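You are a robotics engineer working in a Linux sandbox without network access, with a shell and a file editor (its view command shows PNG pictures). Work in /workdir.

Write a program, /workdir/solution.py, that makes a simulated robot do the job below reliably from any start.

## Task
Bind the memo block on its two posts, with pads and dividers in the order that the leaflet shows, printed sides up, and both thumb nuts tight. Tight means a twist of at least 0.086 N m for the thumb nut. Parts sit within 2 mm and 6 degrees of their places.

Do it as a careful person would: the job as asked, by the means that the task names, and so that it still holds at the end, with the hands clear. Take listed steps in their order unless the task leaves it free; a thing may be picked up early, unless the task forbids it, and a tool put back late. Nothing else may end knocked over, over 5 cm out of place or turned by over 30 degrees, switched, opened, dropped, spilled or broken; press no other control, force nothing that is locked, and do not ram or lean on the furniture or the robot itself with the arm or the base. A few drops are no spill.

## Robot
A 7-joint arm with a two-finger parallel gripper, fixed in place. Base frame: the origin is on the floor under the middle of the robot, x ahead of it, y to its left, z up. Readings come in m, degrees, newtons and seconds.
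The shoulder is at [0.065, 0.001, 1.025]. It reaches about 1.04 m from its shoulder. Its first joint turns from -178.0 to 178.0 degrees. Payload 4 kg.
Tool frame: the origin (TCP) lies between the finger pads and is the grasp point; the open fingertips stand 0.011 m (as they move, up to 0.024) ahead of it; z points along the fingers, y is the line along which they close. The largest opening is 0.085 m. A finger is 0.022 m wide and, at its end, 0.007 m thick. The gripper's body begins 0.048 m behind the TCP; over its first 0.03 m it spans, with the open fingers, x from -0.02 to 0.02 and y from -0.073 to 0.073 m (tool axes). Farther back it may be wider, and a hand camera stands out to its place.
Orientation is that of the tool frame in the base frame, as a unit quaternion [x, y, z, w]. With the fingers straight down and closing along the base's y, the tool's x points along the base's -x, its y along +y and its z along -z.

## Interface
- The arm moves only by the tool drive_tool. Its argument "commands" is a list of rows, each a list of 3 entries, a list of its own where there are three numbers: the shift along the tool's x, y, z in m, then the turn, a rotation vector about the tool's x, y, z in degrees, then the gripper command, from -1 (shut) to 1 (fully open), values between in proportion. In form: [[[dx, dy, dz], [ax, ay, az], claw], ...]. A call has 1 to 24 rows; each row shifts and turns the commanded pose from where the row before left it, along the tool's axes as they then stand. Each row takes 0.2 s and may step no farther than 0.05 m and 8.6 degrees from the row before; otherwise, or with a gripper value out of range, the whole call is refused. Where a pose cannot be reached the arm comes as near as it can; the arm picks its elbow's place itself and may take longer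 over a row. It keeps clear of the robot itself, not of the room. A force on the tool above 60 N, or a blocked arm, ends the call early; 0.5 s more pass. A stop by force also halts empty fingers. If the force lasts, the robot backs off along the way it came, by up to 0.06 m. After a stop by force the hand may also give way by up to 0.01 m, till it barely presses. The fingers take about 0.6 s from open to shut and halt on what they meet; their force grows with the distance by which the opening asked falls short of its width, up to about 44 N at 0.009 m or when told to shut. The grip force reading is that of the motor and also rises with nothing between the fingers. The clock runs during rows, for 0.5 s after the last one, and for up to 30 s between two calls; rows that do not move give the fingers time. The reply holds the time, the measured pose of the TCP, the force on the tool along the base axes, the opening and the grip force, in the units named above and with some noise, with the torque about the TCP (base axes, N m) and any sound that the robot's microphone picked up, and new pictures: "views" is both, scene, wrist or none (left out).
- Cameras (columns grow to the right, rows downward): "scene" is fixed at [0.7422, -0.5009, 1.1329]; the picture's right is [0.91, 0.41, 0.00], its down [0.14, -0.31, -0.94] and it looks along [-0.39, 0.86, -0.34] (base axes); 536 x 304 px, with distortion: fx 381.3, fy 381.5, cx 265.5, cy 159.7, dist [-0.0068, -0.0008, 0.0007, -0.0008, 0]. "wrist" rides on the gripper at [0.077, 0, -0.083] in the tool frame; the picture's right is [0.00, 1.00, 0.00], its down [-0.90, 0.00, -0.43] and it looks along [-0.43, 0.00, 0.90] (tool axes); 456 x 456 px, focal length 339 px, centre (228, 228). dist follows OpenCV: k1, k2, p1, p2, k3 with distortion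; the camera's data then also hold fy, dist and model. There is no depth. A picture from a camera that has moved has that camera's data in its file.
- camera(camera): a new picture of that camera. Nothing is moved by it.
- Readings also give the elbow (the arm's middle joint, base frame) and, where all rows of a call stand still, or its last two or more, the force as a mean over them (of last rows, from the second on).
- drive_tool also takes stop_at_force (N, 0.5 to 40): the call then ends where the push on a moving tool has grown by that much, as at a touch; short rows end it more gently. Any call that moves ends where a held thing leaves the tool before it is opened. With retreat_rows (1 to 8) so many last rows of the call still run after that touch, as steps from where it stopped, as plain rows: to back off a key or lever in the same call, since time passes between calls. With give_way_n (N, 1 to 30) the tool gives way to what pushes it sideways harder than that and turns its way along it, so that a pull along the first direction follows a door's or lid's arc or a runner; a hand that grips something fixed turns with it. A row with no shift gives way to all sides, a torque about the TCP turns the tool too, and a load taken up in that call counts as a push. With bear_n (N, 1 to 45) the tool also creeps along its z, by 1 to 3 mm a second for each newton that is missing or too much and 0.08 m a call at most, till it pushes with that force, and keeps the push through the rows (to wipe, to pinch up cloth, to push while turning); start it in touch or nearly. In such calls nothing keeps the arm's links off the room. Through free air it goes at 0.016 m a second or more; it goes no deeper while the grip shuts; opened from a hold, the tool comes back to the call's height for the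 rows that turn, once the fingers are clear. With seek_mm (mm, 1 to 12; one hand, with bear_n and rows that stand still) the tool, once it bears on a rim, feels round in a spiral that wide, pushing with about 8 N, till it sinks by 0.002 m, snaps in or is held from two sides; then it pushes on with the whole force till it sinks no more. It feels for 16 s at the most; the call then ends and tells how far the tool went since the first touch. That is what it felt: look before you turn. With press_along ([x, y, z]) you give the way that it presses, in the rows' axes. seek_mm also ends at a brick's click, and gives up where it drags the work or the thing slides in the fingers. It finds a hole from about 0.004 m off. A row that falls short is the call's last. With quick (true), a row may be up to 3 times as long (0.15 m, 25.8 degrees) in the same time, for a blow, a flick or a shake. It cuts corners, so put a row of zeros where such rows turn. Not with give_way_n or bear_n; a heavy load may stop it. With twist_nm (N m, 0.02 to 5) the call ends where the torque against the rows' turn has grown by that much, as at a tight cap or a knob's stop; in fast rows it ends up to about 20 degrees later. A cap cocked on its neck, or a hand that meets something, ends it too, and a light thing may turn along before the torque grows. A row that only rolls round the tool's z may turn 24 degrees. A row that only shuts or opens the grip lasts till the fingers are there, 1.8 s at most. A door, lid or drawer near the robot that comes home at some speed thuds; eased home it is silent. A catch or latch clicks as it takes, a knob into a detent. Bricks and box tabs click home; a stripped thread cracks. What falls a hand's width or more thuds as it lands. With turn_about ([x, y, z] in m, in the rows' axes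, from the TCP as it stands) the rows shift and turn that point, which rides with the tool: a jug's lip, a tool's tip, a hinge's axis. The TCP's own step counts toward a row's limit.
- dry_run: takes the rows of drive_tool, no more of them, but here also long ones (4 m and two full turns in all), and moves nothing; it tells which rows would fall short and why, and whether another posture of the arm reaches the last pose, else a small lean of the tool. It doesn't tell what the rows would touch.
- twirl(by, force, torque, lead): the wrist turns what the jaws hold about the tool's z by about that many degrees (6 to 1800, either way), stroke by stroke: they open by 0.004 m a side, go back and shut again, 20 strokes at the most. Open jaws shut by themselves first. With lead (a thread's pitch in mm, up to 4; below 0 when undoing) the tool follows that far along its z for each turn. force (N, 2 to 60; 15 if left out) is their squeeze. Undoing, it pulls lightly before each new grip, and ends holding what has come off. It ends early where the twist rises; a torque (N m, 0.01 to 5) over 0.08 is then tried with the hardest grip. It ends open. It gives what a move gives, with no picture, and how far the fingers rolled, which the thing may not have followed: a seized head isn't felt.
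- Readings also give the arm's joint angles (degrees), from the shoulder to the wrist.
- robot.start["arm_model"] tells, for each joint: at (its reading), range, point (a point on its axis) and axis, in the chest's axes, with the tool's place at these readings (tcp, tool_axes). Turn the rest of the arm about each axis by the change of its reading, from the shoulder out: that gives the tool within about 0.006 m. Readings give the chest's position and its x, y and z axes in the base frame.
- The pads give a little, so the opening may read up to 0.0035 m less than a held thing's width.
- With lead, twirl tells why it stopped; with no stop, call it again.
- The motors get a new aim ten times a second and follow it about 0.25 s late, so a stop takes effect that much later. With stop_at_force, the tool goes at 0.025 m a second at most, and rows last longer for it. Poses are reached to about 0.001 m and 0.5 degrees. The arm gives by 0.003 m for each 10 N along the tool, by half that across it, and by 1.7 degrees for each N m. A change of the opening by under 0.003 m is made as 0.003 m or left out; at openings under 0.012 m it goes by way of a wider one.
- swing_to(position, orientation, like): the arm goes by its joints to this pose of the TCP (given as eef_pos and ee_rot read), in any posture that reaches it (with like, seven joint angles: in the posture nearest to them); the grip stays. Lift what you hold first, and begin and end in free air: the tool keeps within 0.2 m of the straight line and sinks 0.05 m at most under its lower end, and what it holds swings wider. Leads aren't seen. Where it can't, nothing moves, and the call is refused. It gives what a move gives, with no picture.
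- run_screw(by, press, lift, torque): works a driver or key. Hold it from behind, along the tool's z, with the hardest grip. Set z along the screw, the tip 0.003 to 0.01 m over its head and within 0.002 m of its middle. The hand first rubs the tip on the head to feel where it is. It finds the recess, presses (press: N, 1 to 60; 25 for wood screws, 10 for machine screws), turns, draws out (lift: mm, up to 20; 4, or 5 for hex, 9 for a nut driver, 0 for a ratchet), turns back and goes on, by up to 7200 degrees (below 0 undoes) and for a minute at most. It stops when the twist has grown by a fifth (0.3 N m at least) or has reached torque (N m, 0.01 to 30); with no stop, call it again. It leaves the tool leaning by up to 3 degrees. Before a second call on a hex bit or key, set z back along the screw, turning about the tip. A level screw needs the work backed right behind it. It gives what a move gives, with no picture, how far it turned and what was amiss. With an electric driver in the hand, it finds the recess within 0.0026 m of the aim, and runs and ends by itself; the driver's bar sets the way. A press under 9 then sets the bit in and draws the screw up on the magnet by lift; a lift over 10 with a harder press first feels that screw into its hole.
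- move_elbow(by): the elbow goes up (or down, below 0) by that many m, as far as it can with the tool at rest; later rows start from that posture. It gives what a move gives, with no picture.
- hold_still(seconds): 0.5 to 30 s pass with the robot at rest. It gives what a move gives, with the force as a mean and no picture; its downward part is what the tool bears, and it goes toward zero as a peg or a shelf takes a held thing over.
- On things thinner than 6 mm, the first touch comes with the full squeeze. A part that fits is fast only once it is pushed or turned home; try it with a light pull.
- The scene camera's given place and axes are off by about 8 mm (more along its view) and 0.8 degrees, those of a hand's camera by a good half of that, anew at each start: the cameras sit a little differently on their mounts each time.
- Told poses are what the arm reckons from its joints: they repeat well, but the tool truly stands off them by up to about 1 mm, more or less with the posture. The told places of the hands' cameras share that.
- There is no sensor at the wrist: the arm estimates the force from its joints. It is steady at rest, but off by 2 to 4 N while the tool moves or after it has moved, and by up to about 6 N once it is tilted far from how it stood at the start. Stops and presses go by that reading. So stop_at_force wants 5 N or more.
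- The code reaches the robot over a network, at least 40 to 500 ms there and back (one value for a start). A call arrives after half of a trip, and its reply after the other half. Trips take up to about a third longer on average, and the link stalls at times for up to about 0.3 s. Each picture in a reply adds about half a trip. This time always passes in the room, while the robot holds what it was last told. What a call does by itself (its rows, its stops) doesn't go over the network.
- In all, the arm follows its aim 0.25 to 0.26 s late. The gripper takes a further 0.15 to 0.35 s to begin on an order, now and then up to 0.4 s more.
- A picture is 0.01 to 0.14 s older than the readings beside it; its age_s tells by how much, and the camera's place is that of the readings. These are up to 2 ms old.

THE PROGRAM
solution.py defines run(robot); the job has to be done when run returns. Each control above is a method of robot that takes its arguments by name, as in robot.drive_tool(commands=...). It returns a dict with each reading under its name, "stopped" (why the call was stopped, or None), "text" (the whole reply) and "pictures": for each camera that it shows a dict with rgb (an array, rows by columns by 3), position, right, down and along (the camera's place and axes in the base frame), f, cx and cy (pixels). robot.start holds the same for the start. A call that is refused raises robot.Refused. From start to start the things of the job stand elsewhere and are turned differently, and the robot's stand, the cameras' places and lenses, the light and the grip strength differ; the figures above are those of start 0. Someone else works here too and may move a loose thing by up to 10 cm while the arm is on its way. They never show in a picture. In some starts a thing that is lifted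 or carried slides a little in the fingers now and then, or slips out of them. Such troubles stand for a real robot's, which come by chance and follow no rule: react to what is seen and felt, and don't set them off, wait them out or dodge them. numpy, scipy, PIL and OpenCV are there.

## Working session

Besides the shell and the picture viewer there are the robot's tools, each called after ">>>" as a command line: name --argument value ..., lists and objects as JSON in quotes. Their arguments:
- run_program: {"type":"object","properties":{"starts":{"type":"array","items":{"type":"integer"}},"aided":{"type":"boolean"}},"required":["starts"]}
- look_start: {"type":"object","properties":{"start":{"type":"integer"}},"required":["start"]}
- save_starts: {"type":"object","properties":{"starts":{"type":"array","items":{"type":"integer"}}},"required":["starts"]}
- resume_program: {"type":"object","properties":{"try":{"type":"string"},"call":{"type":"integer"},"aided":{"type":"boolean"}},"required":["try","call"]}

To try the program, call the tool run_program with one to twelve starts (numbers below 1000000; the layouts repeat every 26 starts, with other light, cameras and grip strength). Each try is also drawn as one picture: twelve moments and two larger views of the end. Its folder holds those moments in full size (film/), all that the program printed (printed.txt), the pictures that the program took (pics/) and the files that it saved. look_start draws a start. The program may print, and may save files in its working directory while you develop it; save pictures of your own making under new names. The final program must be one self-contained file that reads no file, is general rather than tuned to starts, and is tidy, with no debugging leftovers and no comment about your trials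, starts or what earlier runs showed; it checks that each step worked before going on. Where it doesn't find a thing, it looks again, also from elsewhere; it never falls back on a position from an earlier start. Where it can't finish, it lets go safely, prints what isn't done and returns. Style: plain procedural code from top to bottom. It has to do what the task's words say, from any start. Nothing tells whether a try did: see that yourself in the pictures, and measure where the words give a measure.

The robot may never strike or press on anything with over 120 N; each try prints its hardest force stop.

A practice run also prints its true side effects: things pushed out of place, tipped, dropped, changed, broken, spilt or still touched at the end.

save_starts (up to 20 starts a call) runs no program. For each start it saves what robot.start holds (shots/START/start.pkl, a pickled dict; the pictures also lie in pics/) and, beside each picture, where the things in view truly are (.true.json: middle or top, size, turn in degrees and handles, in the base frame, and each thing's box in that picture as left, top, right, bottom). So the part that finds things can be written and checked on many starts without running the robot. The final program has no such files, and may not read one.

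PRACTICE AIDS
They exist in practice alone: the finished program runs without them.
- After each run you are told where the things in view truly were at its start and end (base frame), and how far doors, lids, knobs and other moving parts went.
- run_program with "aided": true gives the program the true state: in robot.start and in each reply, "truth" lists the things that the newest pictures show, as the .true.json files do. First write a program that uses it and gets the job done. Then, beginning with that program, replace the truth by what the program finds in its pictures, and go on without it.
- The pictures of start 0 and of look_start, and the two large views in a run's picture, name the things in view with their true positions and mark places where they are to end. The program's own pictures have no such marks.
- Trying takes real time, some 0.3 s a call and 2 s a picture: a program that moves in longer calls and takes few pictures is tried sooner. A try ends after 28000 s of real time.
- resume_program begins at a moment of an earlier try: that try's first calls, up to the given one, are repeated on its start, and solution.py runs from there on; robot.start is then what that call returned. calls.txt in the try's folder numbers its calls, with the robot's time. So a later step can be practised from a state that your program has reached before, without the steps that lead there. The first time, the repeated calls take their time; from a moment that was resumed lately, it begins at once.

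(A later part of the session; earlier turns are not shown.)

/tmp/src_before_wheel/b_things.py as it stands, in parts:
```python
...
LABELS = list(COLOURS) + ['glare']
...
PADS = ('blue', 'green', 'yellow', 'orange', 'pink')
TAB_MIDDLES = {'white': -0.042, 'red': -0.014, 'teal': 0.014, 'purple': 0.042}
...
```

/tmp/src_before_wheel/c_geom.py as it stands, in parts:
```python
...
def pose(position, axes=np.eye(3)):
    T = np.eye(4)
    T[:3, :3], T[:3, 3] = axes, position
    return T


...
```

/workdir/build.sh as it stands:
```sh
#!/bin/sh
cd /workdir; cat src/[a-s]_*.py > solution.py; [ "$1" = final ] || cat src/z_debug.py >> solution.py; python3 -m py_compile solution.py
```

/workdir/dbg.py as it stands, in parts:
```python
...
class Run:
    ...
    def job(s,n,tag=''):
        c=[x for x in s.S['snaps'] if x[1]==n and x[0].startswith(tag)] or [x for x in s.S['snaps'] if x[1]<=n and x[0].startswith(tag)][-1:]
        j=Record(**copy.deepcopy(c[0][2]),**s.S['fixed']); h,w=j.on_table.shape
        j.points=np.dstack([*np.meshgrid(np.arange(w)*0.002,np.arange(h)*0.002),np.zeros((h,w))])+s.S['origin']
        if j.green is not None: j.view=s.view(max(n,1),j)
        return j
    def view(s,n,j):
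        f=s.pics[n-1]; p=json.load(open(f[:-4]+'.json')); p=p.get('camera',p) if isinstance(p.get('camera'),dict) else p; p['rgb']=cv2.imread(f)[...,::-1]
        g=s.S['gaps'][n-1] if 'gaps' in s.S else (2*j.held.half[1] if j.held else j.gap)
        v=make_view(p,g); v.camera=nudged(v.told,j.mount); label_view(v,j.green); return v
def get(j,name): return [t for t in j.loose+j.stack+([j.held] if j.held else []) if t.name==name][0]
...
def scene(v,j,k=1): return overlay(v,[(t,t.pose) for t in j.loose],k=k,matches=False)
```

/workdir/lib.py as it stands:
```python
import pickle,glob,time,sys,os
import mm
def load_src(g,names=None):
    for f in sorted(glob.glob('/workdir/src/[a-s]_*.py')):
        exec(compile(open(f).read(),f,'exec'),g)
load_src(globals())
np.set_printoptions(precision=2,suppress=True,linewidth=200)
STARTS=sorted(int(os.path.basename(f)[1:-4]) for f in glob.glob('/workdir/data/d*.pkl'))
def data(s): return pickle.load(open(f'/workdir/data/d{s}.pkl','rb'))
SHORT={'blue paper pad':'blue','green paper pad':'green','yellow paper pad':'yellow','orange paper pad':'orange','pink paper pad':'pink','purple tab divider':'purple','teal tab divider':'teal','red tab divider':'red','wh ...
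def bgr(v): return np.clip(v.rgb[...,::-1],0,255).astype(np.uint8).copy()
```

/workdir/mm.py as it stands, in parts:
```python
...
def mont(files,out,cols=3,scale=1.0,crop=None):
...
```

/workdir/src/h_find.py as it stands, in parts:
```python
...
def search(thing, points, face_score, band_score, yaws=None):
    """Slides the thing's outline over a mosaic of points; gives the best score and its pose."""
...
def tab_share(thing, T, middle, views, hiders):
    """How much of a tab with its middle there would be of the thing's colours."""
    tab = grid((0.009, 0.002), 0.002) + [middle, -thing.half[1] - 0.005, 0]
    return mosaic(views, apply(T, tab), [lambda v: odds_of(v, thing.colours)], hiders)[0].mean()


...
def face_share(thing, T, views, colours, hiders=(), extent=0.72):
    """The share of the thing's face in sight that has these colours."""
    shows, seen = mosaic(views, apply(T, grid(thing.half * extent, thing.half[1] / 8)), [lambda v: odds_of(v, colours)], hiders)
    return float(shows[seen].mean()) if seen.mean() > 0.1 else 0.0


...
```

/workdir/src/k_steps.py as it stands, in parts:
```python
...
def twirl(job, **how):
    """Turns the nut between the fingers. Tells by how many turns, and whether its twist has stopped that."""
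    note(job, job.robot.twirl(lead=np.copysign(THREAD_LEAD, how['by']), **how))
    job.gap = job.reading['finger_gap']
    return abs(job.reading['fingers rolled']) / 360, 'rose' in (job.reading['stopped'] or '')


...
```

View /workdir/tmp/m.png

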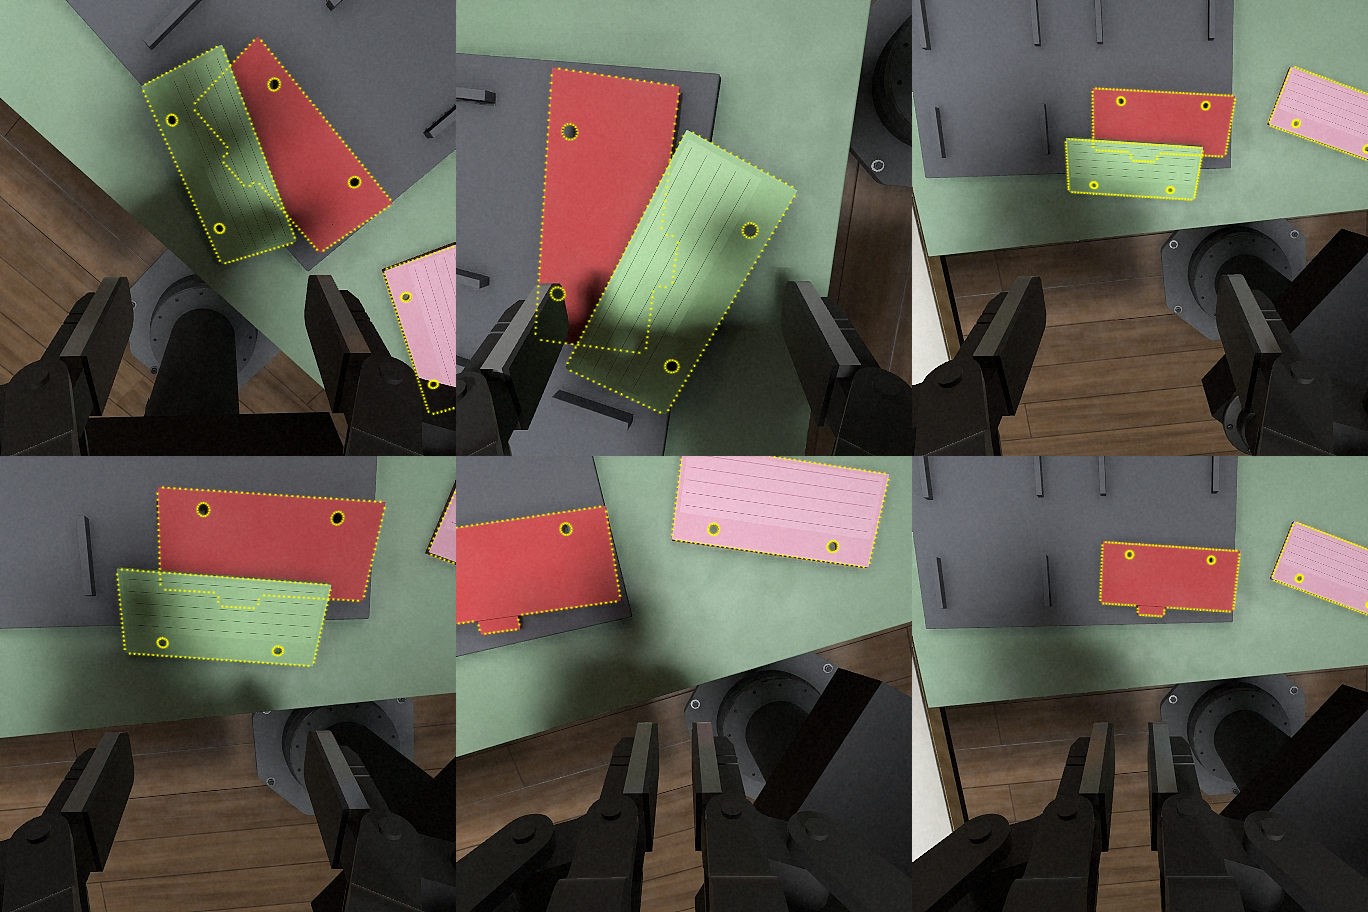

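```bash
cd /workdir; ls runs/044_start150 | head -20; grep -n -i "twirl" runs/044_start150/calls.txt | cut -c1-300; sed -n '725,745p' runs/044_start150/calls.txt | cut -c1-200; ls runs/044_start150/film
```

```text
calls.txt
film
film.png
log.txt
pics
printed.txt
snaps.pkl
solution.py
671:671 1045.4 s twirl
672:672 1116.2 s twirl
673:673 1154.0 s twirl
674:674 1165.5 s twirl
722:722 1287.0 s twirl
723:723 1363.4 s twirl
724:724 1423.7 s twirl
725:725 1440.6 s twirl
725 1440.6 s twirl
726 1442.3 s drive_tool
727 1444.1 s drive_tool
728 1445.4 s drive_tool
729 1447.1 s drive_tool
730 1448.0 s drive_tool
731 1449.8 s drive_tool
732 1450.6 s drive_tool
733 1452.5 s drive_tool
734 1453.3 s drive_tool
735 1456.4 s drive_tool
736 1457.3 s drive_tool
737 1459.0 s drive_tool
738 1459.9 s drive_tool
739 1460.8 s drive_tool
740 1461.7 s drive_tool
741 1462.6 s drive_tool
742 1463.5 s drive_tool
743 1464.3 s drive_tool
744 1465.8 s drive_tool
745 1468.0 s drive_tool
00_0s.png
01_51s.png
02_97s.png
03_157s.png
04_242s.png
05_333s.png
06_511s.png
07_670s.png
08_826s.png
09_1045s.png
10_1287s.png
11_1580s.png
```

```bash
cd /workdir; sed -n '/pick_up white/,/840 v126/p' runs/044_start157/log.txt | cut -c1-200 | head -50; python3 - <<'P'
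from dbg import *
r=Run('044_start157'); ims=[]
for n in (108,109,110,111,112,117):
    j=r.job(n); ims.append(scene(r.view(n,j),j))
mm.mont(ims,'tmp/m.png',3,1)
P
```

```text
  764 v107 pick_up white True
  768 v108 pick_up -> False gap61.9 F0
  768 v108 unearth white
  768 v108  look_for white
  771 v109   is_itself white -> False (327.7 419.1 753.8 y41.7 t0.0)
  775 v110  look_for -> True 
  775 v110 unearth -> True 
  775 v110 pick_up white True
  779 v111 pick_up -> False gap61.9 F0
  779 v111 pick_up white True
  783 v112 pick_up -> False gap61.9 F0
  783 v112 pick_up white True
  786 v113 pick_up -> False gap61.9 F0
  786 v113 pick_up white True
  790 v114 pick_up -> False gap61.9 F0
  790 v114 pick_up white True
  794 v115 pick_up -> False gap61.9 F0
  794 v115 pick_up white True
  799 v116 pick_up -> False gap61.9 F0
  799 v116 pick_up white True
  802 v117 pick_up -> False gap61.9 F0
  802 v117 unearth white
  802 v117  look_for white
  810 v119  look_for -> True 
  810 v119 unearth -> True 
  810 v119 pick_up white True
  814 v120 pick_up -> False gap61.9 F0
  814 v120 unearth white
  814 v120  look_for white
  821 v122  look_for -> True 
  821 v122 unearth -> True 
  821 v122 pick_up white True
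  825 v123 pick_up -> False gap61.9 F0
  825 v123 unearth white
  825 v123  look_for white
  833 v125  look_for -> True 
  833 v125 unearth -> True 
  833 v125 pick_up white True
  837 v126 pick_up -> False gap61.9 F0
  837 v126 unearth white
  837 v126  look_for white
  845 v128  look_for -> True 
  845 v128 unearth -> True 
  845 v128 pick_up white True
  848 v129 pick_up -> False gap61.9 F0
  848 v129 unearth white
  848 v129  look_for white
  856 v131  look_for -> True 
  856 v131 unearth -> True 
  856 v131 pick_up white True
```

View /workdir/tmp/m.png

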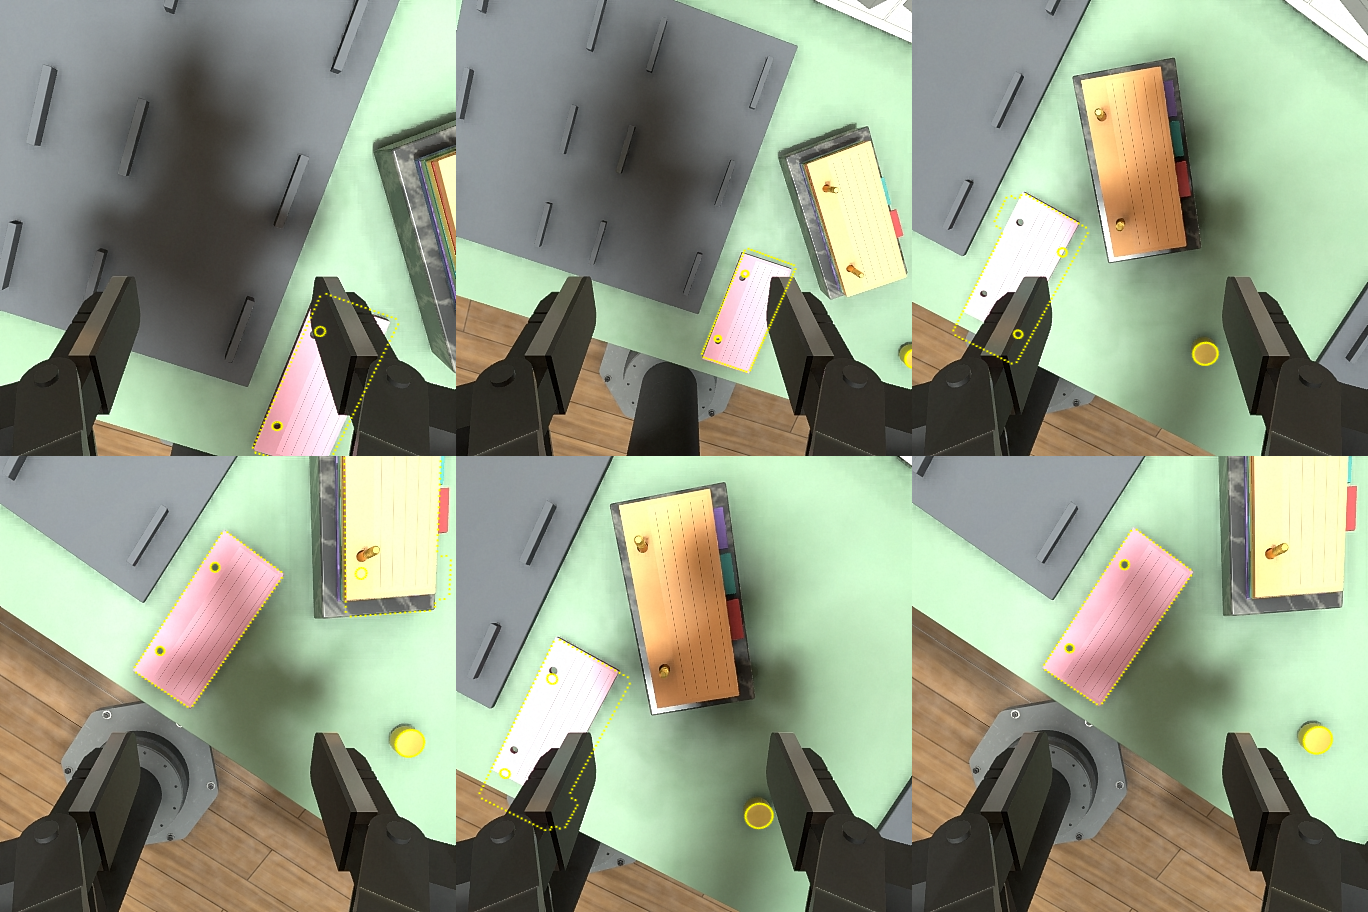

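```bash
cd /workdir; python3 - <<'P'
from dbg import *
r=Run('044_start157'); last={}
for tag,n,st in r.S['snaps']:
    for t in st['loose']:
        if t.name in('white','pink','cover','green','yellow') and n<112:
            p=None if t.pose is None else (t.pose[:3,3]*1000).round()
            o=last.get(t.name,0)
            if isinstance(o,int) or (p is None)!=(o is None) or (p is not None and abs(p-o).max()>8): print(n,tag,t.name,p)
            last[t.name]=p
j=r.job(10,'pick_up'); ims=[scene(r.view(n,j),j) for n in (1,2,3,4,5,10)]
mm.mont(ims,'tmp/m.png',3,1)
P
```

```text
0 take_stock  green None
0 take_stock  yellow None
0 take_stock  pink None
0 take_stock  white None
0 take_stock  cover None
9 pick_up blue yellow [328. 776. 754.]
9 pick_up blue white [221. 553. 760.]
9 pick_up blue cover [809. 213. 755.]
29 pick_up green green [ 86. 645. 754.]
29 pick_up green pink [222. 554. 755.]
30 look_for green green None
43 pick_up green green [ 86. 644. 752.]
49 is_seated green green [452. 471. 778.]
58 look_for yellow yellow None
60 pick_up yellow yellow [550. 370. 782.]
60 pick_up yellow white None
62 pick_up yellow white [567. 365. 745.]
65 best_grasp yellow white [553. 415. 745.]
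66 pick_up yellow white [567. 365. 745.]
67 best_grasp yellow white [552. 417. 745.]
68 pick_up yellow white [567. 365. 745.]
75 best_grasp yellow white [552. 416. 745.]
76 pick_up yellow white [567. 365. 745.]
77 pick_up yellow yellow [566. 365. 744.]
77 pick_up yellow white None
83 is_seated yellow yellow [451. 470. 782.]
85 pick_up pink white [220. 554. 755.]
86 best_grasp pink white None
89 pick_up red pink [331. 414. 744.]
90 best_grasp red white [331. 414. 743.]
90 best_grasp red pink None
101 best_grasp orange white [338. 569. 743.]
108 look_for white white None
108 look_for white pink [334. 420. 754.]
110 pick_up white white [348. 413. 790.]
110 pick_up white pink None
111 pick_up white white [449. 460. 790.]
111 pick_up white pink [331. 414. 744.]
```

View /workdir/tmp/m.png

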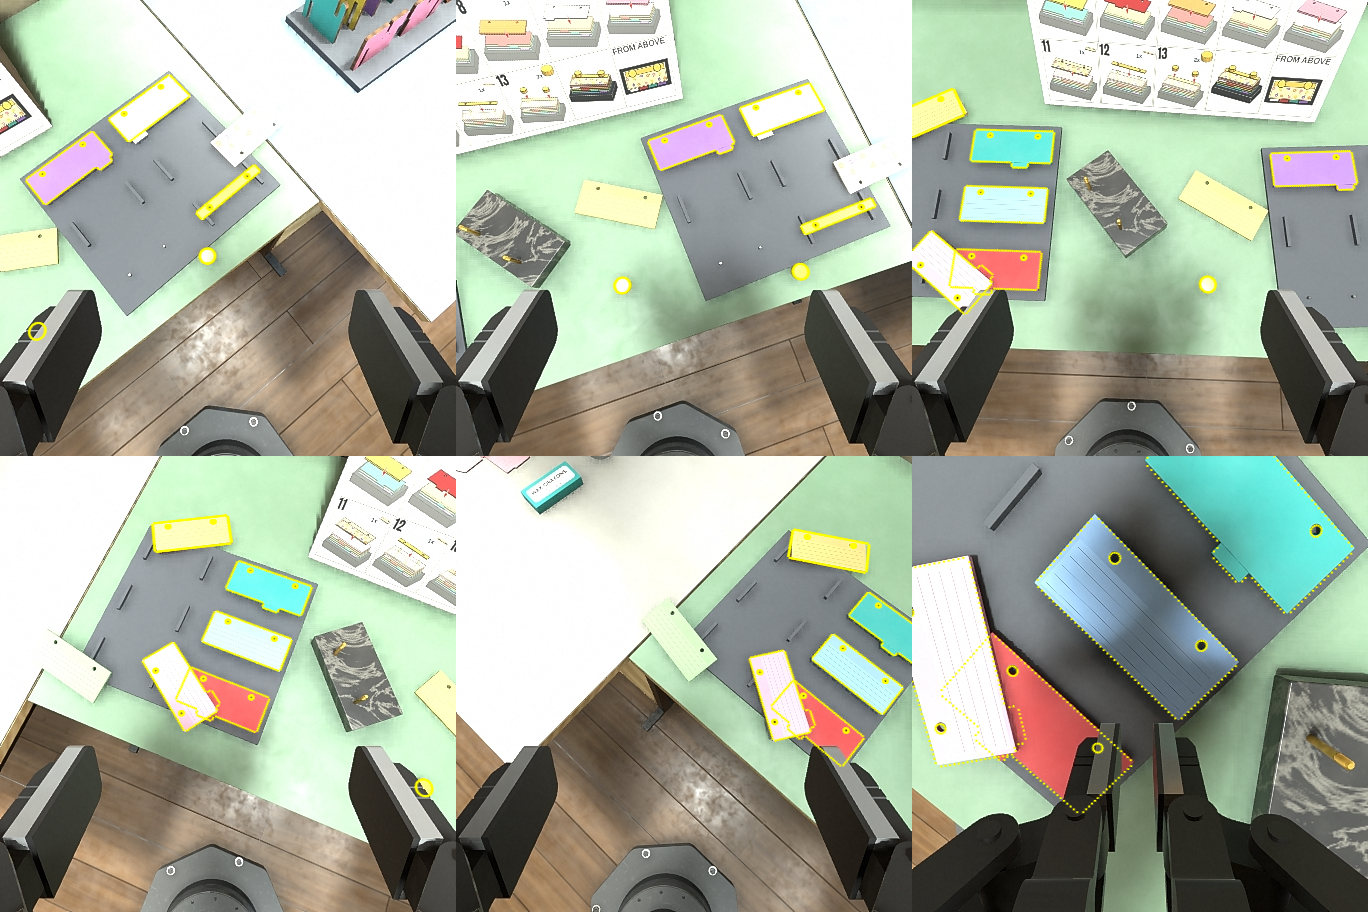

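```bash
cd /workdir; sed -n 700,722p runs/044_start150/calls.txt | tr '\n' ';'; cat > solution.py <<'P'
import numpy as np
def run(robot):
    r=robot.start
    print(r['text'][:900])
    r=robot.drive_tool(commands=[[[0,0,0],[0,0,0],2*r['finger_gap']/0.085-1]],views='both')
    for k in range(8):
        r=robot.twirl(by=225,force=15,torque=0.17,lead=0.8)
        print(r['text'].replace('\n','|')[:700])
        robot.camera(camera='wrist')
P
```

```text
700 1201.2 s drive_tool;701 1202.0 s drive_tool;702 1202.9 s drive_tool;703 1203.8 s drive_tool;704 1204.7 s drive_tool;705 1205.6 s drive_tool;706 1206.6 s drive_tool;707 1207.5 s drive_tool;708 1208.4 s drive_tool;709 1209.2 s drive_tool;710 1210.1 s drive_tool;711 1213.2 s drive_tool;712 1214.3 s drive_tool;713 1215.9 s drive_tool;714 1219.2 s drive_tool;715 1220.1 s drive_tool;716 1221.1 s drive_tool;717 1222.0 s drive_tool;718 1222.9 s drive_tool;719 1223.8 s drive_tool;720 1224.6 s drive_tool;721 1225.5 s drive_tool;722 1287.0 s twirl;
```

>>> resume_program --try "044_start150" --call 721

```text
start 150: the program ran to its end; ended at 1407 s after 17 calls; force stops 0; side effects: none; picture: runs/045_start150/film.png
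truly, at the start (base frame, m): memo block base middle [0.542, 0.441, 0.773], turned 72.0 degrees; blue paper pad middle [0.424, 0.552, 0.756], turned 110.0 degrees; purple tab divider middle [0.734, 0.278, 0.754], turned -48.0 degrees; green paper pad middle [0.246, 0.514, 0.757], turned 170.0 degrees; teal tab divider middle [0.417, 0.613, 0.754], turned -44.0 degrees; yellow paper pad middle [0.657, 0.05, 0.753], turned -68.0 degrees; red tab divider middle [0.289, 0.481, 0.754], turned -44.0 degrees; orange paper pad middle [0.4, 0.699, 0.753], turned 47.0 degrees; white tab divider middle [0.834, 0.166, 0.754], turned -48.0 degrees; pink paper pad middle [0.355, 0.414, 0.752], turned 154.0 degrees; floral memo cover middle [0.873, 0.127, 0.756], turned 33.0 degrees; brass binding strip middle [0.7, 0.046, 0.754], turned -48.0 degrees; thumb nut middle [0.573, 0.29, 0.746], turned -7.0 degrees; thumb nut middle [0.443, 0.252, 0.746], turned 164.0 degrees
truly, at the end (base frame, m): memo block base middle [0.536, 0.441, 0.773], turned 67.0 degrees; blue paper pad middle [0.534, 0.443, 0.768], turned 67.0 degrees; purple tab divider middle [0.538, 0.441, 0.771], turned 67.0 degrees; green paper pad middle [0.534, 0.442, 0.774], turned 66.0 degrees; teal tab divider middle [0.537, 0.441, 0.777], turned 66.0 degrees; yellow paper pad middle [0.534, 0.442, 0.78], turned 67.0 degrees; red tab divider middle [0.538, 0.441, 0.783], turned 67.0 degrees; orange paper pad middle [0.534, 0.442, 0.786], turned 67.0 degrees; white tab divider middle [0.538, 0.441, 0.789], turned 67.0 degrees; pink paper pad middle [0.534, 0.442, 0.792], turned 67.0 degrees; floral memo cover middle [0.534, 0.442, 0.796], turned 67.0 degrees; brass binding strip middle [0.518, 0.449, 0.798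], turned -113.0 degrees; thumb nut middle [0.533, 0.482, 0.806], turned -128.0 degrees; thumb nut middle [0.504, 0.416, 0.806], turned 142.0 degrees; memo block leaflet middle [0.72, 0.561, 0.873], turned -46.0 degrees; pad board middle [0.302, 0.602, 0.746], turned -44.0 degrees
|ft_torque: [-0.25, -0.29, 0.09]|finger_gap: 0.0326|grip_force: 0.1|joint angles: [50.5, 63.5, 16.7, 41.6, -15.0, 77.2, -125.7]|elbow: [0.3039, 0.2881, 1.2111]|chest position: [-0.0002, -0.0, 1.0248]|chest axes: [[1.0, 0.0, 0.0], [0.0, 1.0, 0.0], [0.0, 0.0, 1.0]]|fingers rolled: 225.0|strokes: 2
clock: 1314.6|eef_pos: [0.5344, 0.4805, 0.8252]|ee_rot: [0.912, 0.41, -0.003, 0.009]|contact_force: [-0.4, 0.5, 0.7]|mean force: [-0.11, 0.43, 1.19]|ft_torque: [-0.31, -0.18, 0.13]|finger_gap: 0.0326|grip_force: 0.1|joint angles: [43.5, 63.5, -7.1, 41.4, 7.4, 76.2, -0.2]|elbow: [0.3371, 0.2551, 1.213]|chest position: [-0.0002, -0.0, 1.0248]|chest axes: [[1.0, 0.0, 0.0], [0.0, 1.0, 0.0], [0.0, 0.0, 1.0]]|fingers rolled: 225.0|strokes: 3
clock: 1334.8|eef_pos: [0.5346, 0.481, 0.8248]|ee_rot: [0.999, 0.038, -0.001, 0.01]|contact_force: [0.7, 2.4, 1.4]|mean force: [0.34, 2.14, 1.49]|ft_torque: [-0.55, 0.14, 0.05]|finger_gap: 0.0326|grip_force: 0.0|joint angles: [45.9, 63.3, 1.1, 41.4, -0.2, 76.2, -41.0]|elbow: [0.325, 0.2661, 1.214]|chest position: [-0.0002, -0.0, 1.0248]|chest axes: [[1.0, 0.0, 0.0], [0.0, 1.0, 0.0], [0.0, 0.0, 1.0]]|fingers rolled: 225.0|strokes: 3
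clock: 1355.1|eef_pos: [0.5339, 0.4811, 0.8239]|ee_rot: [0.941, -0.338, 0.006, 0.012]|contact_force: [-0.3, 0.5, 2.6]|mean force: [-0.13, 0.42, 2.48]|ft_torque: [-0.21, -0.16, 0.2]|finger_gap: 0.0326|grip_force: 0.1|joint angles: [48.7, 63.4, 9.5, 41.4, -7.5, 76.6, -82.1]|elbow: [0.313, 0.2802, 1.2122]|chest position: [-0.0002, -0.0, 1.0248]|chest axes: [[1.0, 0.0, 0.0], [0.0, 1.0, 0.0], [0.0, 0.0, 1.0]]|fingers rolled: 225.0|strokes: 3
clock: 1375.8|eef_pos: [0.5339, 0.481, 0.8235]|ee_rot: [0.748, -0.664, 0.011, 0.012]|contact_force: [0.0, 0.9, 2.4]|mean force: [-0.19, 1.04, 2.75]|ft_torque: [-0.15, -0.2, 0.24]|finger_gap: 0.0326|grip_force: 0.1|joint angles: [51.1, 64.1, 17.4, 40.7, -14.5, 78.0, -123.1]|elbow: [0.3029, 0.2922, 1.2071]|chest position: [-0.0002, -0.0, 1.0248]|chest axes: [[1.0, 0.0, 0.0], [0.0, 1.0, 0.0], [0.0, 0.0, 1.0]]|fingers rolled: 225.0|strokes: 2
clock: 1406.7|eef_pos: [0.5326, 0.4817, 0.8234]|ee_rot: [-0.516, 0.856, -0.012, -0.011]|contact_force: [0.6, 0.2, 1.9]|mean force: [0.56, 0.22, 1.59]|ft_torque: [-0.22, 0.0, 0.2]|finger_gap: 0.0323|grip_force: 0.1|joint angles: [52.6, 64.6, 22.9, 40.7, -19.9, 78.9, -155.6]|elbow: [0.2962, 0.2989, 1.2031]|chest position: [-0.0002, -0.0, 1.0248]|chest axes: [[1.0, 0.0, 0.0], [0.0, 1.0, 0.0], [0.0, 0.0, 1.0]]|fingers rolled: 225.0|strokes: 4
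```

```bash
cd /workdir; ./build.sh; head -c 3500 runs/045_start150/printed.txt; ls runs/045_start150/pics; python3 - <<'P'
import glob,cv2,mm
f=sorted(glob.glob('/workdir/runs/045_start150/pics/*wrist.png'))
mm.mont([cv2.imread(x)[150:456,75:381] for x in f][:10],'tmp/m.png',5,1)
P
```

```text
clock: 1225.5
eef_pos: [0.534, 0.4797, 0.8265]
ee_rot: [0.923, 0.385, -0.002, 0.001]
contact_force: [-2.0, 1.7, 1.8]
mean force: [-1.83, 1.8, 1.71]
ft_torque: [-0.33, -0.32, 0.37]
finger_gap: 0.032
grip_force: 0.0
joint angles: [42.1, 62.9, -9.9, 42.8, 9.1, 75.1, -3.8]
elbow: [0.341, 0.2471, 1.2169]
joints allow a turn about the tool's z of: [190.0, -190.0]
chest position: [-0.0002, -0.0, 1.0248]
chest axes: [[1.0, 0.0, 0.0], [0.0, 1.0, 0.0], [0.0, 0.0, 1.0]]
clock: 1246.5|eef_pos: [0.534, 0.4803, 0.8256]|ee_rot: [1.0, 0.013, 0.001, 0.005]|contact_force: [-0.5, 0.3, 2.4]|mean force: [-0.49, 0.41, 2.36]|ft_torque: [-0.12, -0.17, 0.02]|finger_gap: 0.0326|grip_force: 0.0|joint angles: [45.3, 62.7, -0.6, 42.6, 1.1, 75.1, -44.4]|elbow: [0.3269, 0.2618, 1.218]|chest position: [-0.0002, -0.0, 1.0248]|chest axes: [[1.0, 0.0, 0.0], [0.0, 1.0, 0.0], [0.0, 0.0, 1.0]]|fingers rolled: 225.0|strokes: 3
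clock: 1266.4|eef_pos: [0.5344, 0.4803, 0.8258]|ee_rot: [0.933, -0.361, 0.002, 0.007]|contact_force: [-0.5, 0.3, 1.1]|mean force: [-0.76, 0.86, 1.11]|ft_torque: [-0.15, -0.18, 0.16]|finger_gap: 0.0326|grip_force: 0.1|joint angles: [48.0, 62.9, 8.2, 42.1, -7.0, 75.9, -84.8]|elbow: [0.3149, 0.2751, 1.2162]|chest position: [-0.0002, -0.0, 1.0248]|chest axes: [[1.0, 0.0, 0.0], [0.0, 1.0, 0.0], [0.0, 0.0, 1.0]]|fingers rolled: 225.0|strokes: 3
clock: 1285.9|eef_pos: [0.5343, 0.4814, 0.826]|ee_rot: [0.729, -0.685, 0.002, 0.008]|contact_force: [-0.6, 0.9, 1.0]|mean force: [-0.66, 0.78, 0.88]|ft_torque: [-0.25, -0.29, 0.09]|finger_gap: 0.0326|grip_force: 0.1|joint angles: [50.5, 63.5, 16.7, 41.6, -15.0, 77.2, -125.7]|elbow: [0.3039, 0.2881, 1.2111]|chest position: [-0.0002, -0.0, 1.0248]|chest axes: [[1.0, 0.0, 0.0], [0.0, 1.0, 0.0], [0.0, 0.0, 1.0]]|fingers rolled: 225.0|strokes: 2
clock: 1314.6|eef_pos: [0.5344, 0.4805, 0.8252]|ee_rot: [0.912, 0.41, -0.003, 0.009]|contact_force: [-0.4, 0.5, 0.7]|mean force: [-0.11, 0.43, 1.19]|ft_torque: [-0.31, -0.18, 0.13]|finger_gap: 0.0326|grip_force: 0.1|joint angles: [43.5, 63.5, -7.1, 41.4, 7.4, 76.2, -0.2]|elbow: [0.3371, 0.2551, 1.213]|chest position: [-0.0002, -0.0, 1.0248]|chest axes: [[1.0, 0.0, 0.0], [0.0, 1.0, 0.0], [0.0, 0.0, 1.0]]|fingers rolled: 225.0|strokes: 3
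clock: 1334.8|eef_pos: [0.5346, 0.481, 0.8248]|ee_rot: [0.999, 0.038, -0.001, 0.01]|contact_force: [0.7, 2.4, 1.4]|mean force: [0.34, 2.14, 1.49]|ft_torque: [-0.55, 0.14, 0.05]|finger_gap: 0.0326|grip_force: 0.0|joint angles: [45.9, 63.3, 1.1, 41.4, -0.2, 76.2, -41.0]|elbow: [0.325, 0.2661, 1.214]|chest position: [-0.0002, -0.0, 1.0248]|chest axes: [[1.0, 0.0, 0.0], [0.0, 1.0, 0.0], [0.0, 0.0, 1.0]]|fingers rolled: 225.0|strokes: 3
clock: 1355.1|eef_pos: [0.5339, 0.4811, 0.8239]|ee_rot: [0.941, -0.338, 0.006, 0.012]|contact_force: [-0.3, 0.5, 2.6]|mean force: [-0.13, 0.42, 2.48]|ft_torque: [-0.21, -0.16, 0.2]|finger_gap: 0.0326|grip_force: 0.1|joint angles: [48.7, 63.4, 9.5, 41.4, -7.5, 76.6, -82.1]|elbow: [0.313, 0.2802, 1.2122]|chest position: [-0.0002, -0.0, 1.0248]|chest axes: [[1.0, 0.0, 0.0], [0.0, 1.0, 0.0], [0.0, 0.0, 1.0]]|fingers rolled: 225.0|strokes: 3
clock: 1375.8|eef_pos: [0.5339, 0.481, 0.8235]|ee_rot: [0.748, -0.664, 0.011, 0.012]|contact_force: [0.0, 0.9, 2.4]|mean force: [-0.19, 1.04, 2.75]|ft_torque: [-0.15, -0.2, 0.24]|finger_gap: 0.0326|grip_force: 0.1|joint angles: [51.1, 64.1, 17.4, 40.7, -14.5, 78.0, -123.1]|elbow: [0.3029, 0.2922, 1.2071]|chest position: [-0.0002, -0.0, 1.0248]|chest axes: [[1.0, 0.0, 0.0], [0.0, 1.0, 0.0], 782_scene.json
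782_scene.png
782_wrist.json
782_wrist.png
784_wrist.json
784_wrist.png
786_wrist.json
786_wrist.png
788_wrist.json
788_wrist.png
791_wrist.json
791_wrist.png
793_wrist.json
793_wrist.png
795_wrist.json
795_wrist.png
797_wrist.json
797_wrist.png
800_wrist.json
800_wrist.png
```

View /workdir/tmp/m.png

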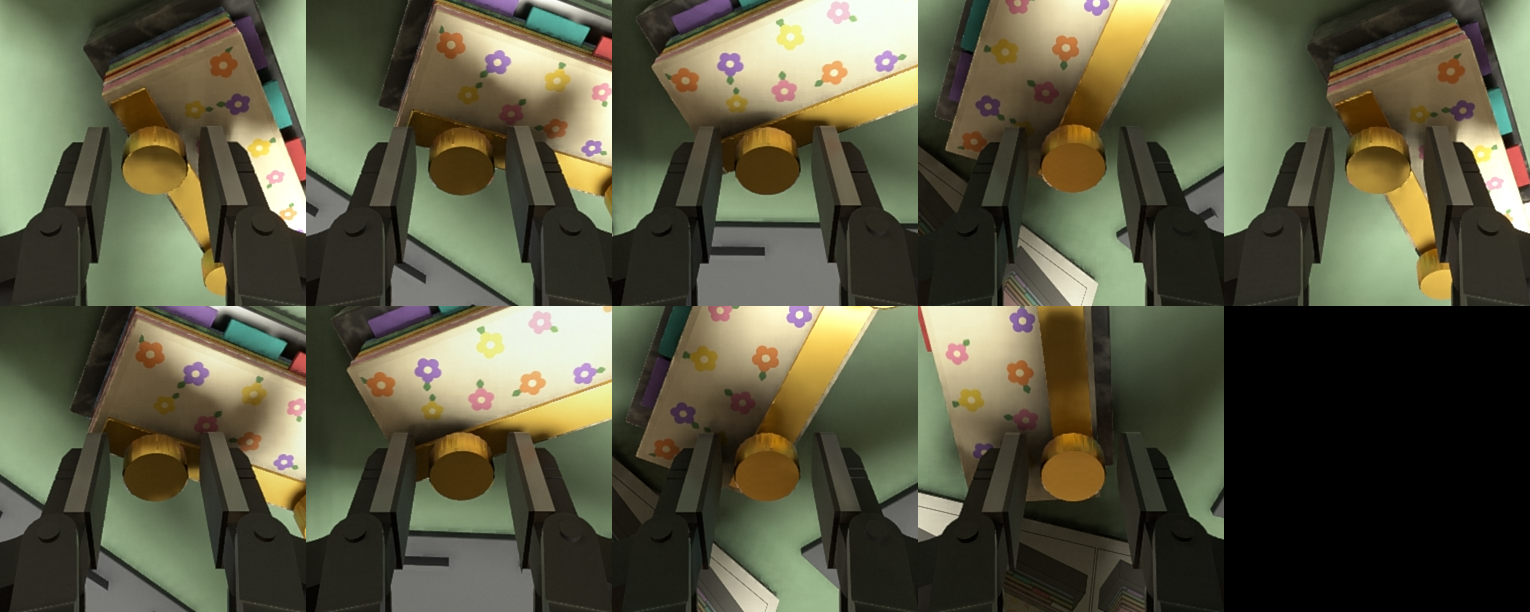

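```bash
cd /workdir; python3 - <<'P'
import glob,re
for d in sorted(glob.glob('runs/03[2-9]_*')+glob.glob('runs/04[04]_*')):
    try: L=open(d+'/log.txt').read().split('\n')
    except: continue
    plan=None; out=[]
    for l in L:
        if 'best_grasp' in l and 'plan(' in l: plan=l
        if re.search(r'feel ',l) and plan and 'skew' in plan: cur=plan; plan=None; out.append([re.search(r'best_grasp (\w+)',cur)[1],re.search(r'plan\((\S+)',cur)[1],re.search(r'depth(\S+)',cur)[1],re.search(r' t([\d.]+)\)',cur)[1]])
        if 'pick_up ->' in l and out and len(out[-1])==4: out[-1].append('OK' if 'True' in l else 'FAIL')
        if 'slide_free ->' in l: out.append(['SLIDE']*1+['']*4)
    if out: print(d[5:],' | '.join(' '.join(o).strip() for o in out))
print()
for d in sorted(glob.glob('runs/039_*')+glob.glob('runs/044_*')):
    L=open(d+'/log.txt').read().split('\n'); o=[]
    for i,l in enumerate(L):
        if 'start_nut' in l and 'None' not in l:
            t=[x for x in L[i+1:i+9] if 'twirl' in x]
            o.append(l.split()[-1]+':'+' '.join(re.search(r'z8([\d.]+) ([\d.]+)',x).expand(r'\1/\2').replace('.0 ',' ') for x in t))
    print(d[5:],' || '.join(o))
P
```

```text
032_start113 yellow skew-12/0 5.0 0.0 OK
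032_start116 yellow skew28/-16 5.3 19.5 FAIL | yellow skew20/-4 3.9 19.5 OK | purple skew20/0 1.2 28.4 FAIL | purple skew20/0 0.6 26.6 FAIL | purple skew12/0 0.8 26.4 FAIL | purple skew20/0 0.8 26.6 FAIL | purple skew12/0 1.0 26.2 OK
032_start118 orange skew28/-12 2.7 15.7 FAIL | orange skew20/-8 3.5 16.6 OK | white skew12/0 5.5 0.0 OK
032_start123 green skew28/0 4.0 14.4 FAIL | green skew0/8 3.9 16.4 OK
034_start116 purple skew20/0 1.5 26.9 FAIL | purple skew20/0 0.5 27.6 FAIL | purple skew28/0 1.0 26.8 FAIL | purple skew20/0 1.7 27.0 FAIL | purple skew20/0 0.9 28.0 | SLIDE | SLIDE | purple skew12/0 2.0 26.4 FAIL | SLIDE | SLIDE | SLIDE
035_start110 SLIDE
035_start117 orange skew12/16 3.8 18.9 OK
035_start121 yellow skew-12/-8 5.0 9.4 OK
035_start127 orange skew-12/12 5.5 14.6 OK
036_start117 orange skew12/12 4.8 17.7 OK
036_start130 yellow skew12/0 5.5 11.7 FAIL
036_start131 orange skew28/0 3.0 6.6 FAIL
036_start132 SLIDE | SLIDE | SLIDE | SLIDE | SLIDE | SLIDE | SLIDE | SLIDE | SLIDE | SLIDE | SLIDE | SLIDE | SLIDE | SLIDE | SLIDE | SLIDE | SLIDE | SLIDE | SLIDE
036_start135 blue skew-28/12 4.4 17.0 FAIL | blue skew-12/8 3.6 8.9 | SLIDE
036_start136 SLIDE
036_start137 cover skew0/16 2.3 16.2 OK
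037_start132 SLIDE | SLIDE | SLIDE | SLIDE | SLIDE | SLIDE | SLIDE | SLIDE | SLIDE | SLIDE | SLIDE | SLIDE | SLIDE | SLIDE | SLIDE | SLIDE | SLIDE | SLIDE | SLIDE
038_start132 SLIDE | red skew28/0 1.0 0.0 FAIL | red skew28/0 1.0 0.0 | SLIDE
039_start131 orange skew28/0 5.5 6.8 OK
039_start136 yellow skew0/-16 4.6 18.1 OK
039_start139 yellow skew-12/0 5.0 0.0 OK
039_start142 yellow skew28/-16 5.5 19.3 FAIL | SLIDE | yellow skew28/-4 4.6 20.5 OK
039_start143 orange skew12/16 3.6 18.6 OK
039_start144 SLIDE | SLIDE | SLIDE | SLIDE | SLIDE | SLIDE | SLIDE | SLIDE | SLIDE | SLIDE | SLIDE | SLIDE | SLIDE | SLIDE | SLIDE | SLIDE | SLIDE | SLIDE | SLIDE | SLIDE
040_start144 SLIDE | orange skew20/0 5.0 0.0 OK
044_start147 yellow skew-20/-8 4.1 9.3 FAIL
044_start148 SLIDE
044_start149 green skew28/0 3.9 14.5 FAIL | green skew0/12 3.3 21.6 | SLIDE
044_start151 SLIDE
044_start153 orange skew-12/12 5.5 14.4 OK
044_start155 orange skew-20/-8 5.5 11.2 OK
044_start156 yellow skew12/0 5.5 12.3 FAIL
044_start157 orange skew28/0 5.5 6.5 OK

039_start125 z831.4:28.5/920.0 28.1/900.0 28.1/253.0 28.4/60.0 28.5/11.0 || z831.4:27.1/920.0 26.0/900.0 25.8/256.0 25.8/41.0 26.0/60.0 26.2/60.0 26.4/60.0 26.7/60.0
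039_start131 z831.1:28.3/910.0 26.9/900.0 27.3/284.0 27.3/2.0 || z831.1:28.9/900.0 28.8/900.0 28.2/297.0 28.5/2.0
039_start132 z831.7:28.2/930.0 26.4/900.0 26.2/244.0 26.3/1.0 || z831.7:28.6/920.0 27.6/900.0 27.0/270.0 27.0/1.0
039_start133 z831.8:26.0/910.0 23.1/900.0 23.5/229.0 23.0/12.0 || z833.5:32.6/190.0 || z833.8:31.0/190.0
039_start136 z830.4:27.7/920.0 26.4/900.0 27.1/259.0 27.1/2.0 || z832.8:30.2/930.0 29.8/900.0 29.5/285.0 29.4/2.0
039_start139 z831.3:27.9/910.0 27.0/900.0 26.9/259.0 27.0/2.0 || z833.2:29.5/900.0 29.1/900.0 28.7/285.0 28.9/41.0 28.9/60.0 28.8/60.0 28.9/2.0
039_start140 z830.7:28.5/910.0 27.2/900.0 27.2/284.0 27.4/60.0 27.5/60.0 27.8/60.0 27.9/60.0 28.0/60.0 || z830.7:27.7/910.0 26.7/900.0 25.6/318.0 25.9/60.0 25.4/60.0 25.7/60.0 26.2/60.0 26.3/60.0
039_start141 z830.3:28.4/920.0 27.3/890.0 27.5/245.0 27.6/2.0 || z831.3:28.8/920.0 28.1/900.0 28.1/271.0 28.2/2.0
039_start142 z830.5:29.1/900.0 27.7/890.0 28.3/284.0 28.3/2.0 || z831.2:29.5/890.0 29.1/900.0 29.3/310.0 29.2/2.0
039_start143 z830.7:26.6/920.0 25.6/900.0 25.8/270.0 25.6/2.0 || z831.6:27.7/910.0 25.7/900.0 25.6/284.0 25.7/2.0
039_start144 
039_start145 z831.9:27.6/930.0 26.0/900.0 25.9/245.0 25.9/2.0 || z830.8:28.2/920.0 27.3/900.0 27.3/270.0 27.4/0.0
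044_start146 z830.6:26.7/910.0 24.6/900.0 25.0/270.0 25.1/1.0 || z831.3:27.2/920.0 25.8/900.0 26.4/270.0 26.4/2.0
044_start147 z832.1:29.8/930.0 29.2/900.0 29.2/245.0 29.2/2.0 || z834.6:31.0/920.0 30.8/900.0 29.8/270.0 29.8/0.0
044_start148 z832.0:27.8/890.0 25.4/900.0 24.0/270.0 24.1/2.0 || z833.0:27.8/900.0 24.2/900.0 23.7/238.0 24.0/2.0
044_start149 
044_start150 z831.1:28.5/900.0 27.7/900.0 27.8/270.0 28.0/1.0 || z830.4:25.0/890.0 23.3/788.0 23.7/351.0 24.8/0.0
044_start151 z830.8:30.0/920.0 29.9/900.0 29.4/251.0 29.5/0.0 || z830.2:28.9/920.0 28.5/900.0 29.6/270.0 29.7/0.0
044_start152 z831.6:27.4/920.0 25.5/900.0 25.8/270.0 26.0/0.0 || z832.1:28.9/910.0 27.6/900.0 27.5/271.0 28.0/2.0
044_start153 z831.1:28.2/920.0 27.4/900.0 26.9/284.0 27.0/2.0 || z830.4:26.6/900.0 25.0/900.0 24.3/310.0 24.3/17.0 24.1/41.0 24.1/2.0
044_start154 z831.0:28.8/930.0 28.4/900.0 29.2/244.0 29.3/0.0 || z832.3:30.8/920.0 29.5/900.0 29.7/270.0 29.8/2.0
044_start155 z831.4:27.4/900.0 25.6/900.0 25.3/270.0 25.5/2.0 || z829.5:23.8/890.0 23.3/720.0 23.6/423.0 23.6/32.0 23.3/8.0
044_start156 z832.3:29.5/920.0 28.8/900.0 28.5/271.0 28.6/2.0 || z831.5:28.1/920.0 27.1/900.0 27.1/270.0 27.2/0.0
044_start157 
```

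```bash
cd /workdir; cat > tmp/ident.py <<'P'
from dbg import *
import sys
NAMES=[*PADS,*TAB_MIDDLES,'cream']
for d in sorted(glob.glob('runs/044_*')+glob.glob('runs/039_*'))[int(sys.argv[1])::2]:
    r=Run(os.path.basename(d)); seen=set(); out=[]
    for tag,n,st in r.S['snaps']:
        if tag.startswith('best_grasp') and n not in seen and st['held'] is None and tag.split()[1] not in('nut','strip'):
            seen.add(n); j=r.job(n,tag); v=j.view; t=get(j,tag.split()[1])
            sh={c:face_share(t,t.pose,[v],[LABELS.index(c)]) for c in NAMES+['glare']}
            own=sh['cream' if t.name=='cover' else t.name]; o=max((c for c in NAMES if c!=t.name and not(c=='cream' and t.name=='cover')),key=sh.get)
            tab='' if t.tab is None else ' tab%.2f/%.2f'%tuple(tab_share(t,t.pose,w*t.tab,[v],()) for w in(1,-1))
            if sh[o]>0.5*own or t.name=='white' or (t.tab is not None and float(tab[4:8])<.6): out.append('v%d %s %.2f %s %.2f g%.2f%s'%(n,t.name,own,o,sh[o],sh['glare'],tab))
    print(d[5:],' | '.join(out),flush=True)
P
(timeout 560 python3 -m tmp.ident 0 > tmp/i0.out 2>&1 & timeout 560 python3 -m tmp.ident 1 > tmp/i1.out 2>&1; wait); sort tmp/i0.out tmp/i1.out
```

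```text
039_start125 v77 white 0.88 cream 0.05 g0.17 tab0.95/0.01 | v78 white 0.88 cream 0.07 g0.09 tab0.92/0.05
039_start131 v68 white 0.94 cream 0.03 g0.23 tab0.98/0.00 | v69 white 0.91 cream 0.02 g0.18 tab0.95/0.03 | v82 cover 0.32 white 0.42 g0.42
039_start132 v59 yellow 0.27 orange 0.22 g0.42 | v102 white 0.90 cream 0.04 g0.36 tab0.88/0.02 | v103 white 0.84 cream 0.02 g0.01 tab0.60/0.02 | v116 cover 0.23 white 0.50 g0.76
039_start133 v65 white 0.92 cream 0.04 g0.29 tab0.85/0.06 | v66 white 0.83 cream 0.11 g0.08 tab0.87/0.05
039_start136 v29 green 0.32 cream 0.27 g0.49 | v81 white 0.86 cream 0.04 g0.66 tab1.00/0.00 | v82 white 0.67 cream 0.12 g0.13 tab0.93/0.03 | v85 white 0.84 cream 0.06 g0.12 tab0.90/0.00 | v88 white 0.42 cream 0.17 g0.00 tab0.88/0.00 | v91 white 0.34 cream 0.21 g0.00 tab0.87/0.00 | v92 white 0.47 cream 0.14 g0.00 tab0.88/0.00 | v105 cover 0.44 white 0.31 g0.26
039_start139 v68 white 0.89 cream 0.06 g0.01 tab0.89/0.02 | v69 white 0.90 cream 0.03 g0.11 tab0.90/0.02
039_start140 v64 white 0.93 cream 0.04 g0.23 tab1.00/0.00 | v65 white 0.85 cream 0.02 g0.00 tab0.85/0.02
039_start141 v73 white 0.94 cream 0.03 g0.00 tab0.96/0.02 | v74 white 0.92 cream 0.05 g0.00 tab0.96/0.02
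039_start142 v78 white 0.87 cream 0.10 g0.01 tab0.94/0.03 | v79 white 0.87 cream 0.10 g0.06 tab0.93/0.03
039_start143 v72 white 0.76 cream 0.03 g0.01 tab0.83/0.00 | v73 white 0.88 cream 0.02 g0.00 tab0.87/0.03
039_start144 
039_start145 v64 white 0.95 cream 0.02 g0.44 tab1.00/0.00 | v65 white 0.64 cream 0.13 g0.02 tab0.90/0.03
044_start146 v65 white 0.93 cream 0.04 g0.59 tab1.00/0.01 | v66 white 0.88 cream 0.02 g0.13 tab0.90/0.02
044_start147 v72 white 0.91 cream 0.03 g0.20 tab0.96/0.00 | v73 white 0.55 cream 0.16 g0.00 tab0.88/0.02
044_start148 v69 white 0.89 cream 0.03 g0.07 tab0.90/0.02 | v70 white 0.84 cream 0.03 g0.01 tab0.64/0.02
044_start149 v68 white 0.94 cream 0.03 g0.02 tab0.98/0.07 | v69 white 0.91 cream 0.02 g0.00 tab0.97/0.04
044_start150 v52 yellow 0.37 orange 0.25 g0.14 | v83 white 0.84 cream 0.04 g0.15 tab0.89/0.04 | v84 white 0.79 cream 0.03 g0.40 tab0.75/0.04 | v87 white 0.75 cream 0.08 g0.44 tab0.88/0.04 | v88 white 0.77 cream 0.05 g0.04 tab0.74/0.04 | v103 cover 0.33 white 0.39 g0.50
044_start151 v100 white 0.94 cream 0.03 g0.42 tab1.00/0.00 | v101 white 0.81 cream 0.02 g0.01 tab0.78/0.02
044_start152 v67 white 0.93 cream 0.05 g0.11 tab0.95/0.02 | v68 white 0.87 cream 0.08 g0.09 tab0.90/0.03
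044_start153 v69 white 0.91 cream 0.04 g0.00 tab0.92/0.01 | v70 white 0.90 cream 0.03 g0.05 tab0.91/0.03
044_start154 v69 white 0.89 cream 0.06 g0.25 tab0.92/0.04 | v70 white 0.89 cream 0.05 g0.01 tab0.88/0.03
044_start155 v73 white 0.95 cream 0.02 g0.00 tab0.97/0.00 | v74 white 0.90 cream 0.03 g0.00 tab0.91/0.03
044_start156 v67 white 0.94 cream 0.03 g0.12 tab0.96/0.01 | v68 white 0.92 cream 0.06 g0.17 tab0.96/0.03
044_start157 v63 yellow 0.33 cream 0.20 g0.37 | v65 yellow 0.24 cream 0.23 g0.50 | v67 yellow 0.25 cream 0.25 g0.49 | v69 yellow 0.31 cream 0.23 g0.41 | v71 yellow 0.30 cream 0.24 g0.42 | v73 yellow 0.29 cream 0.24 g0.44 | v75 yellow 0.25 cream 0.25 g0.49
```

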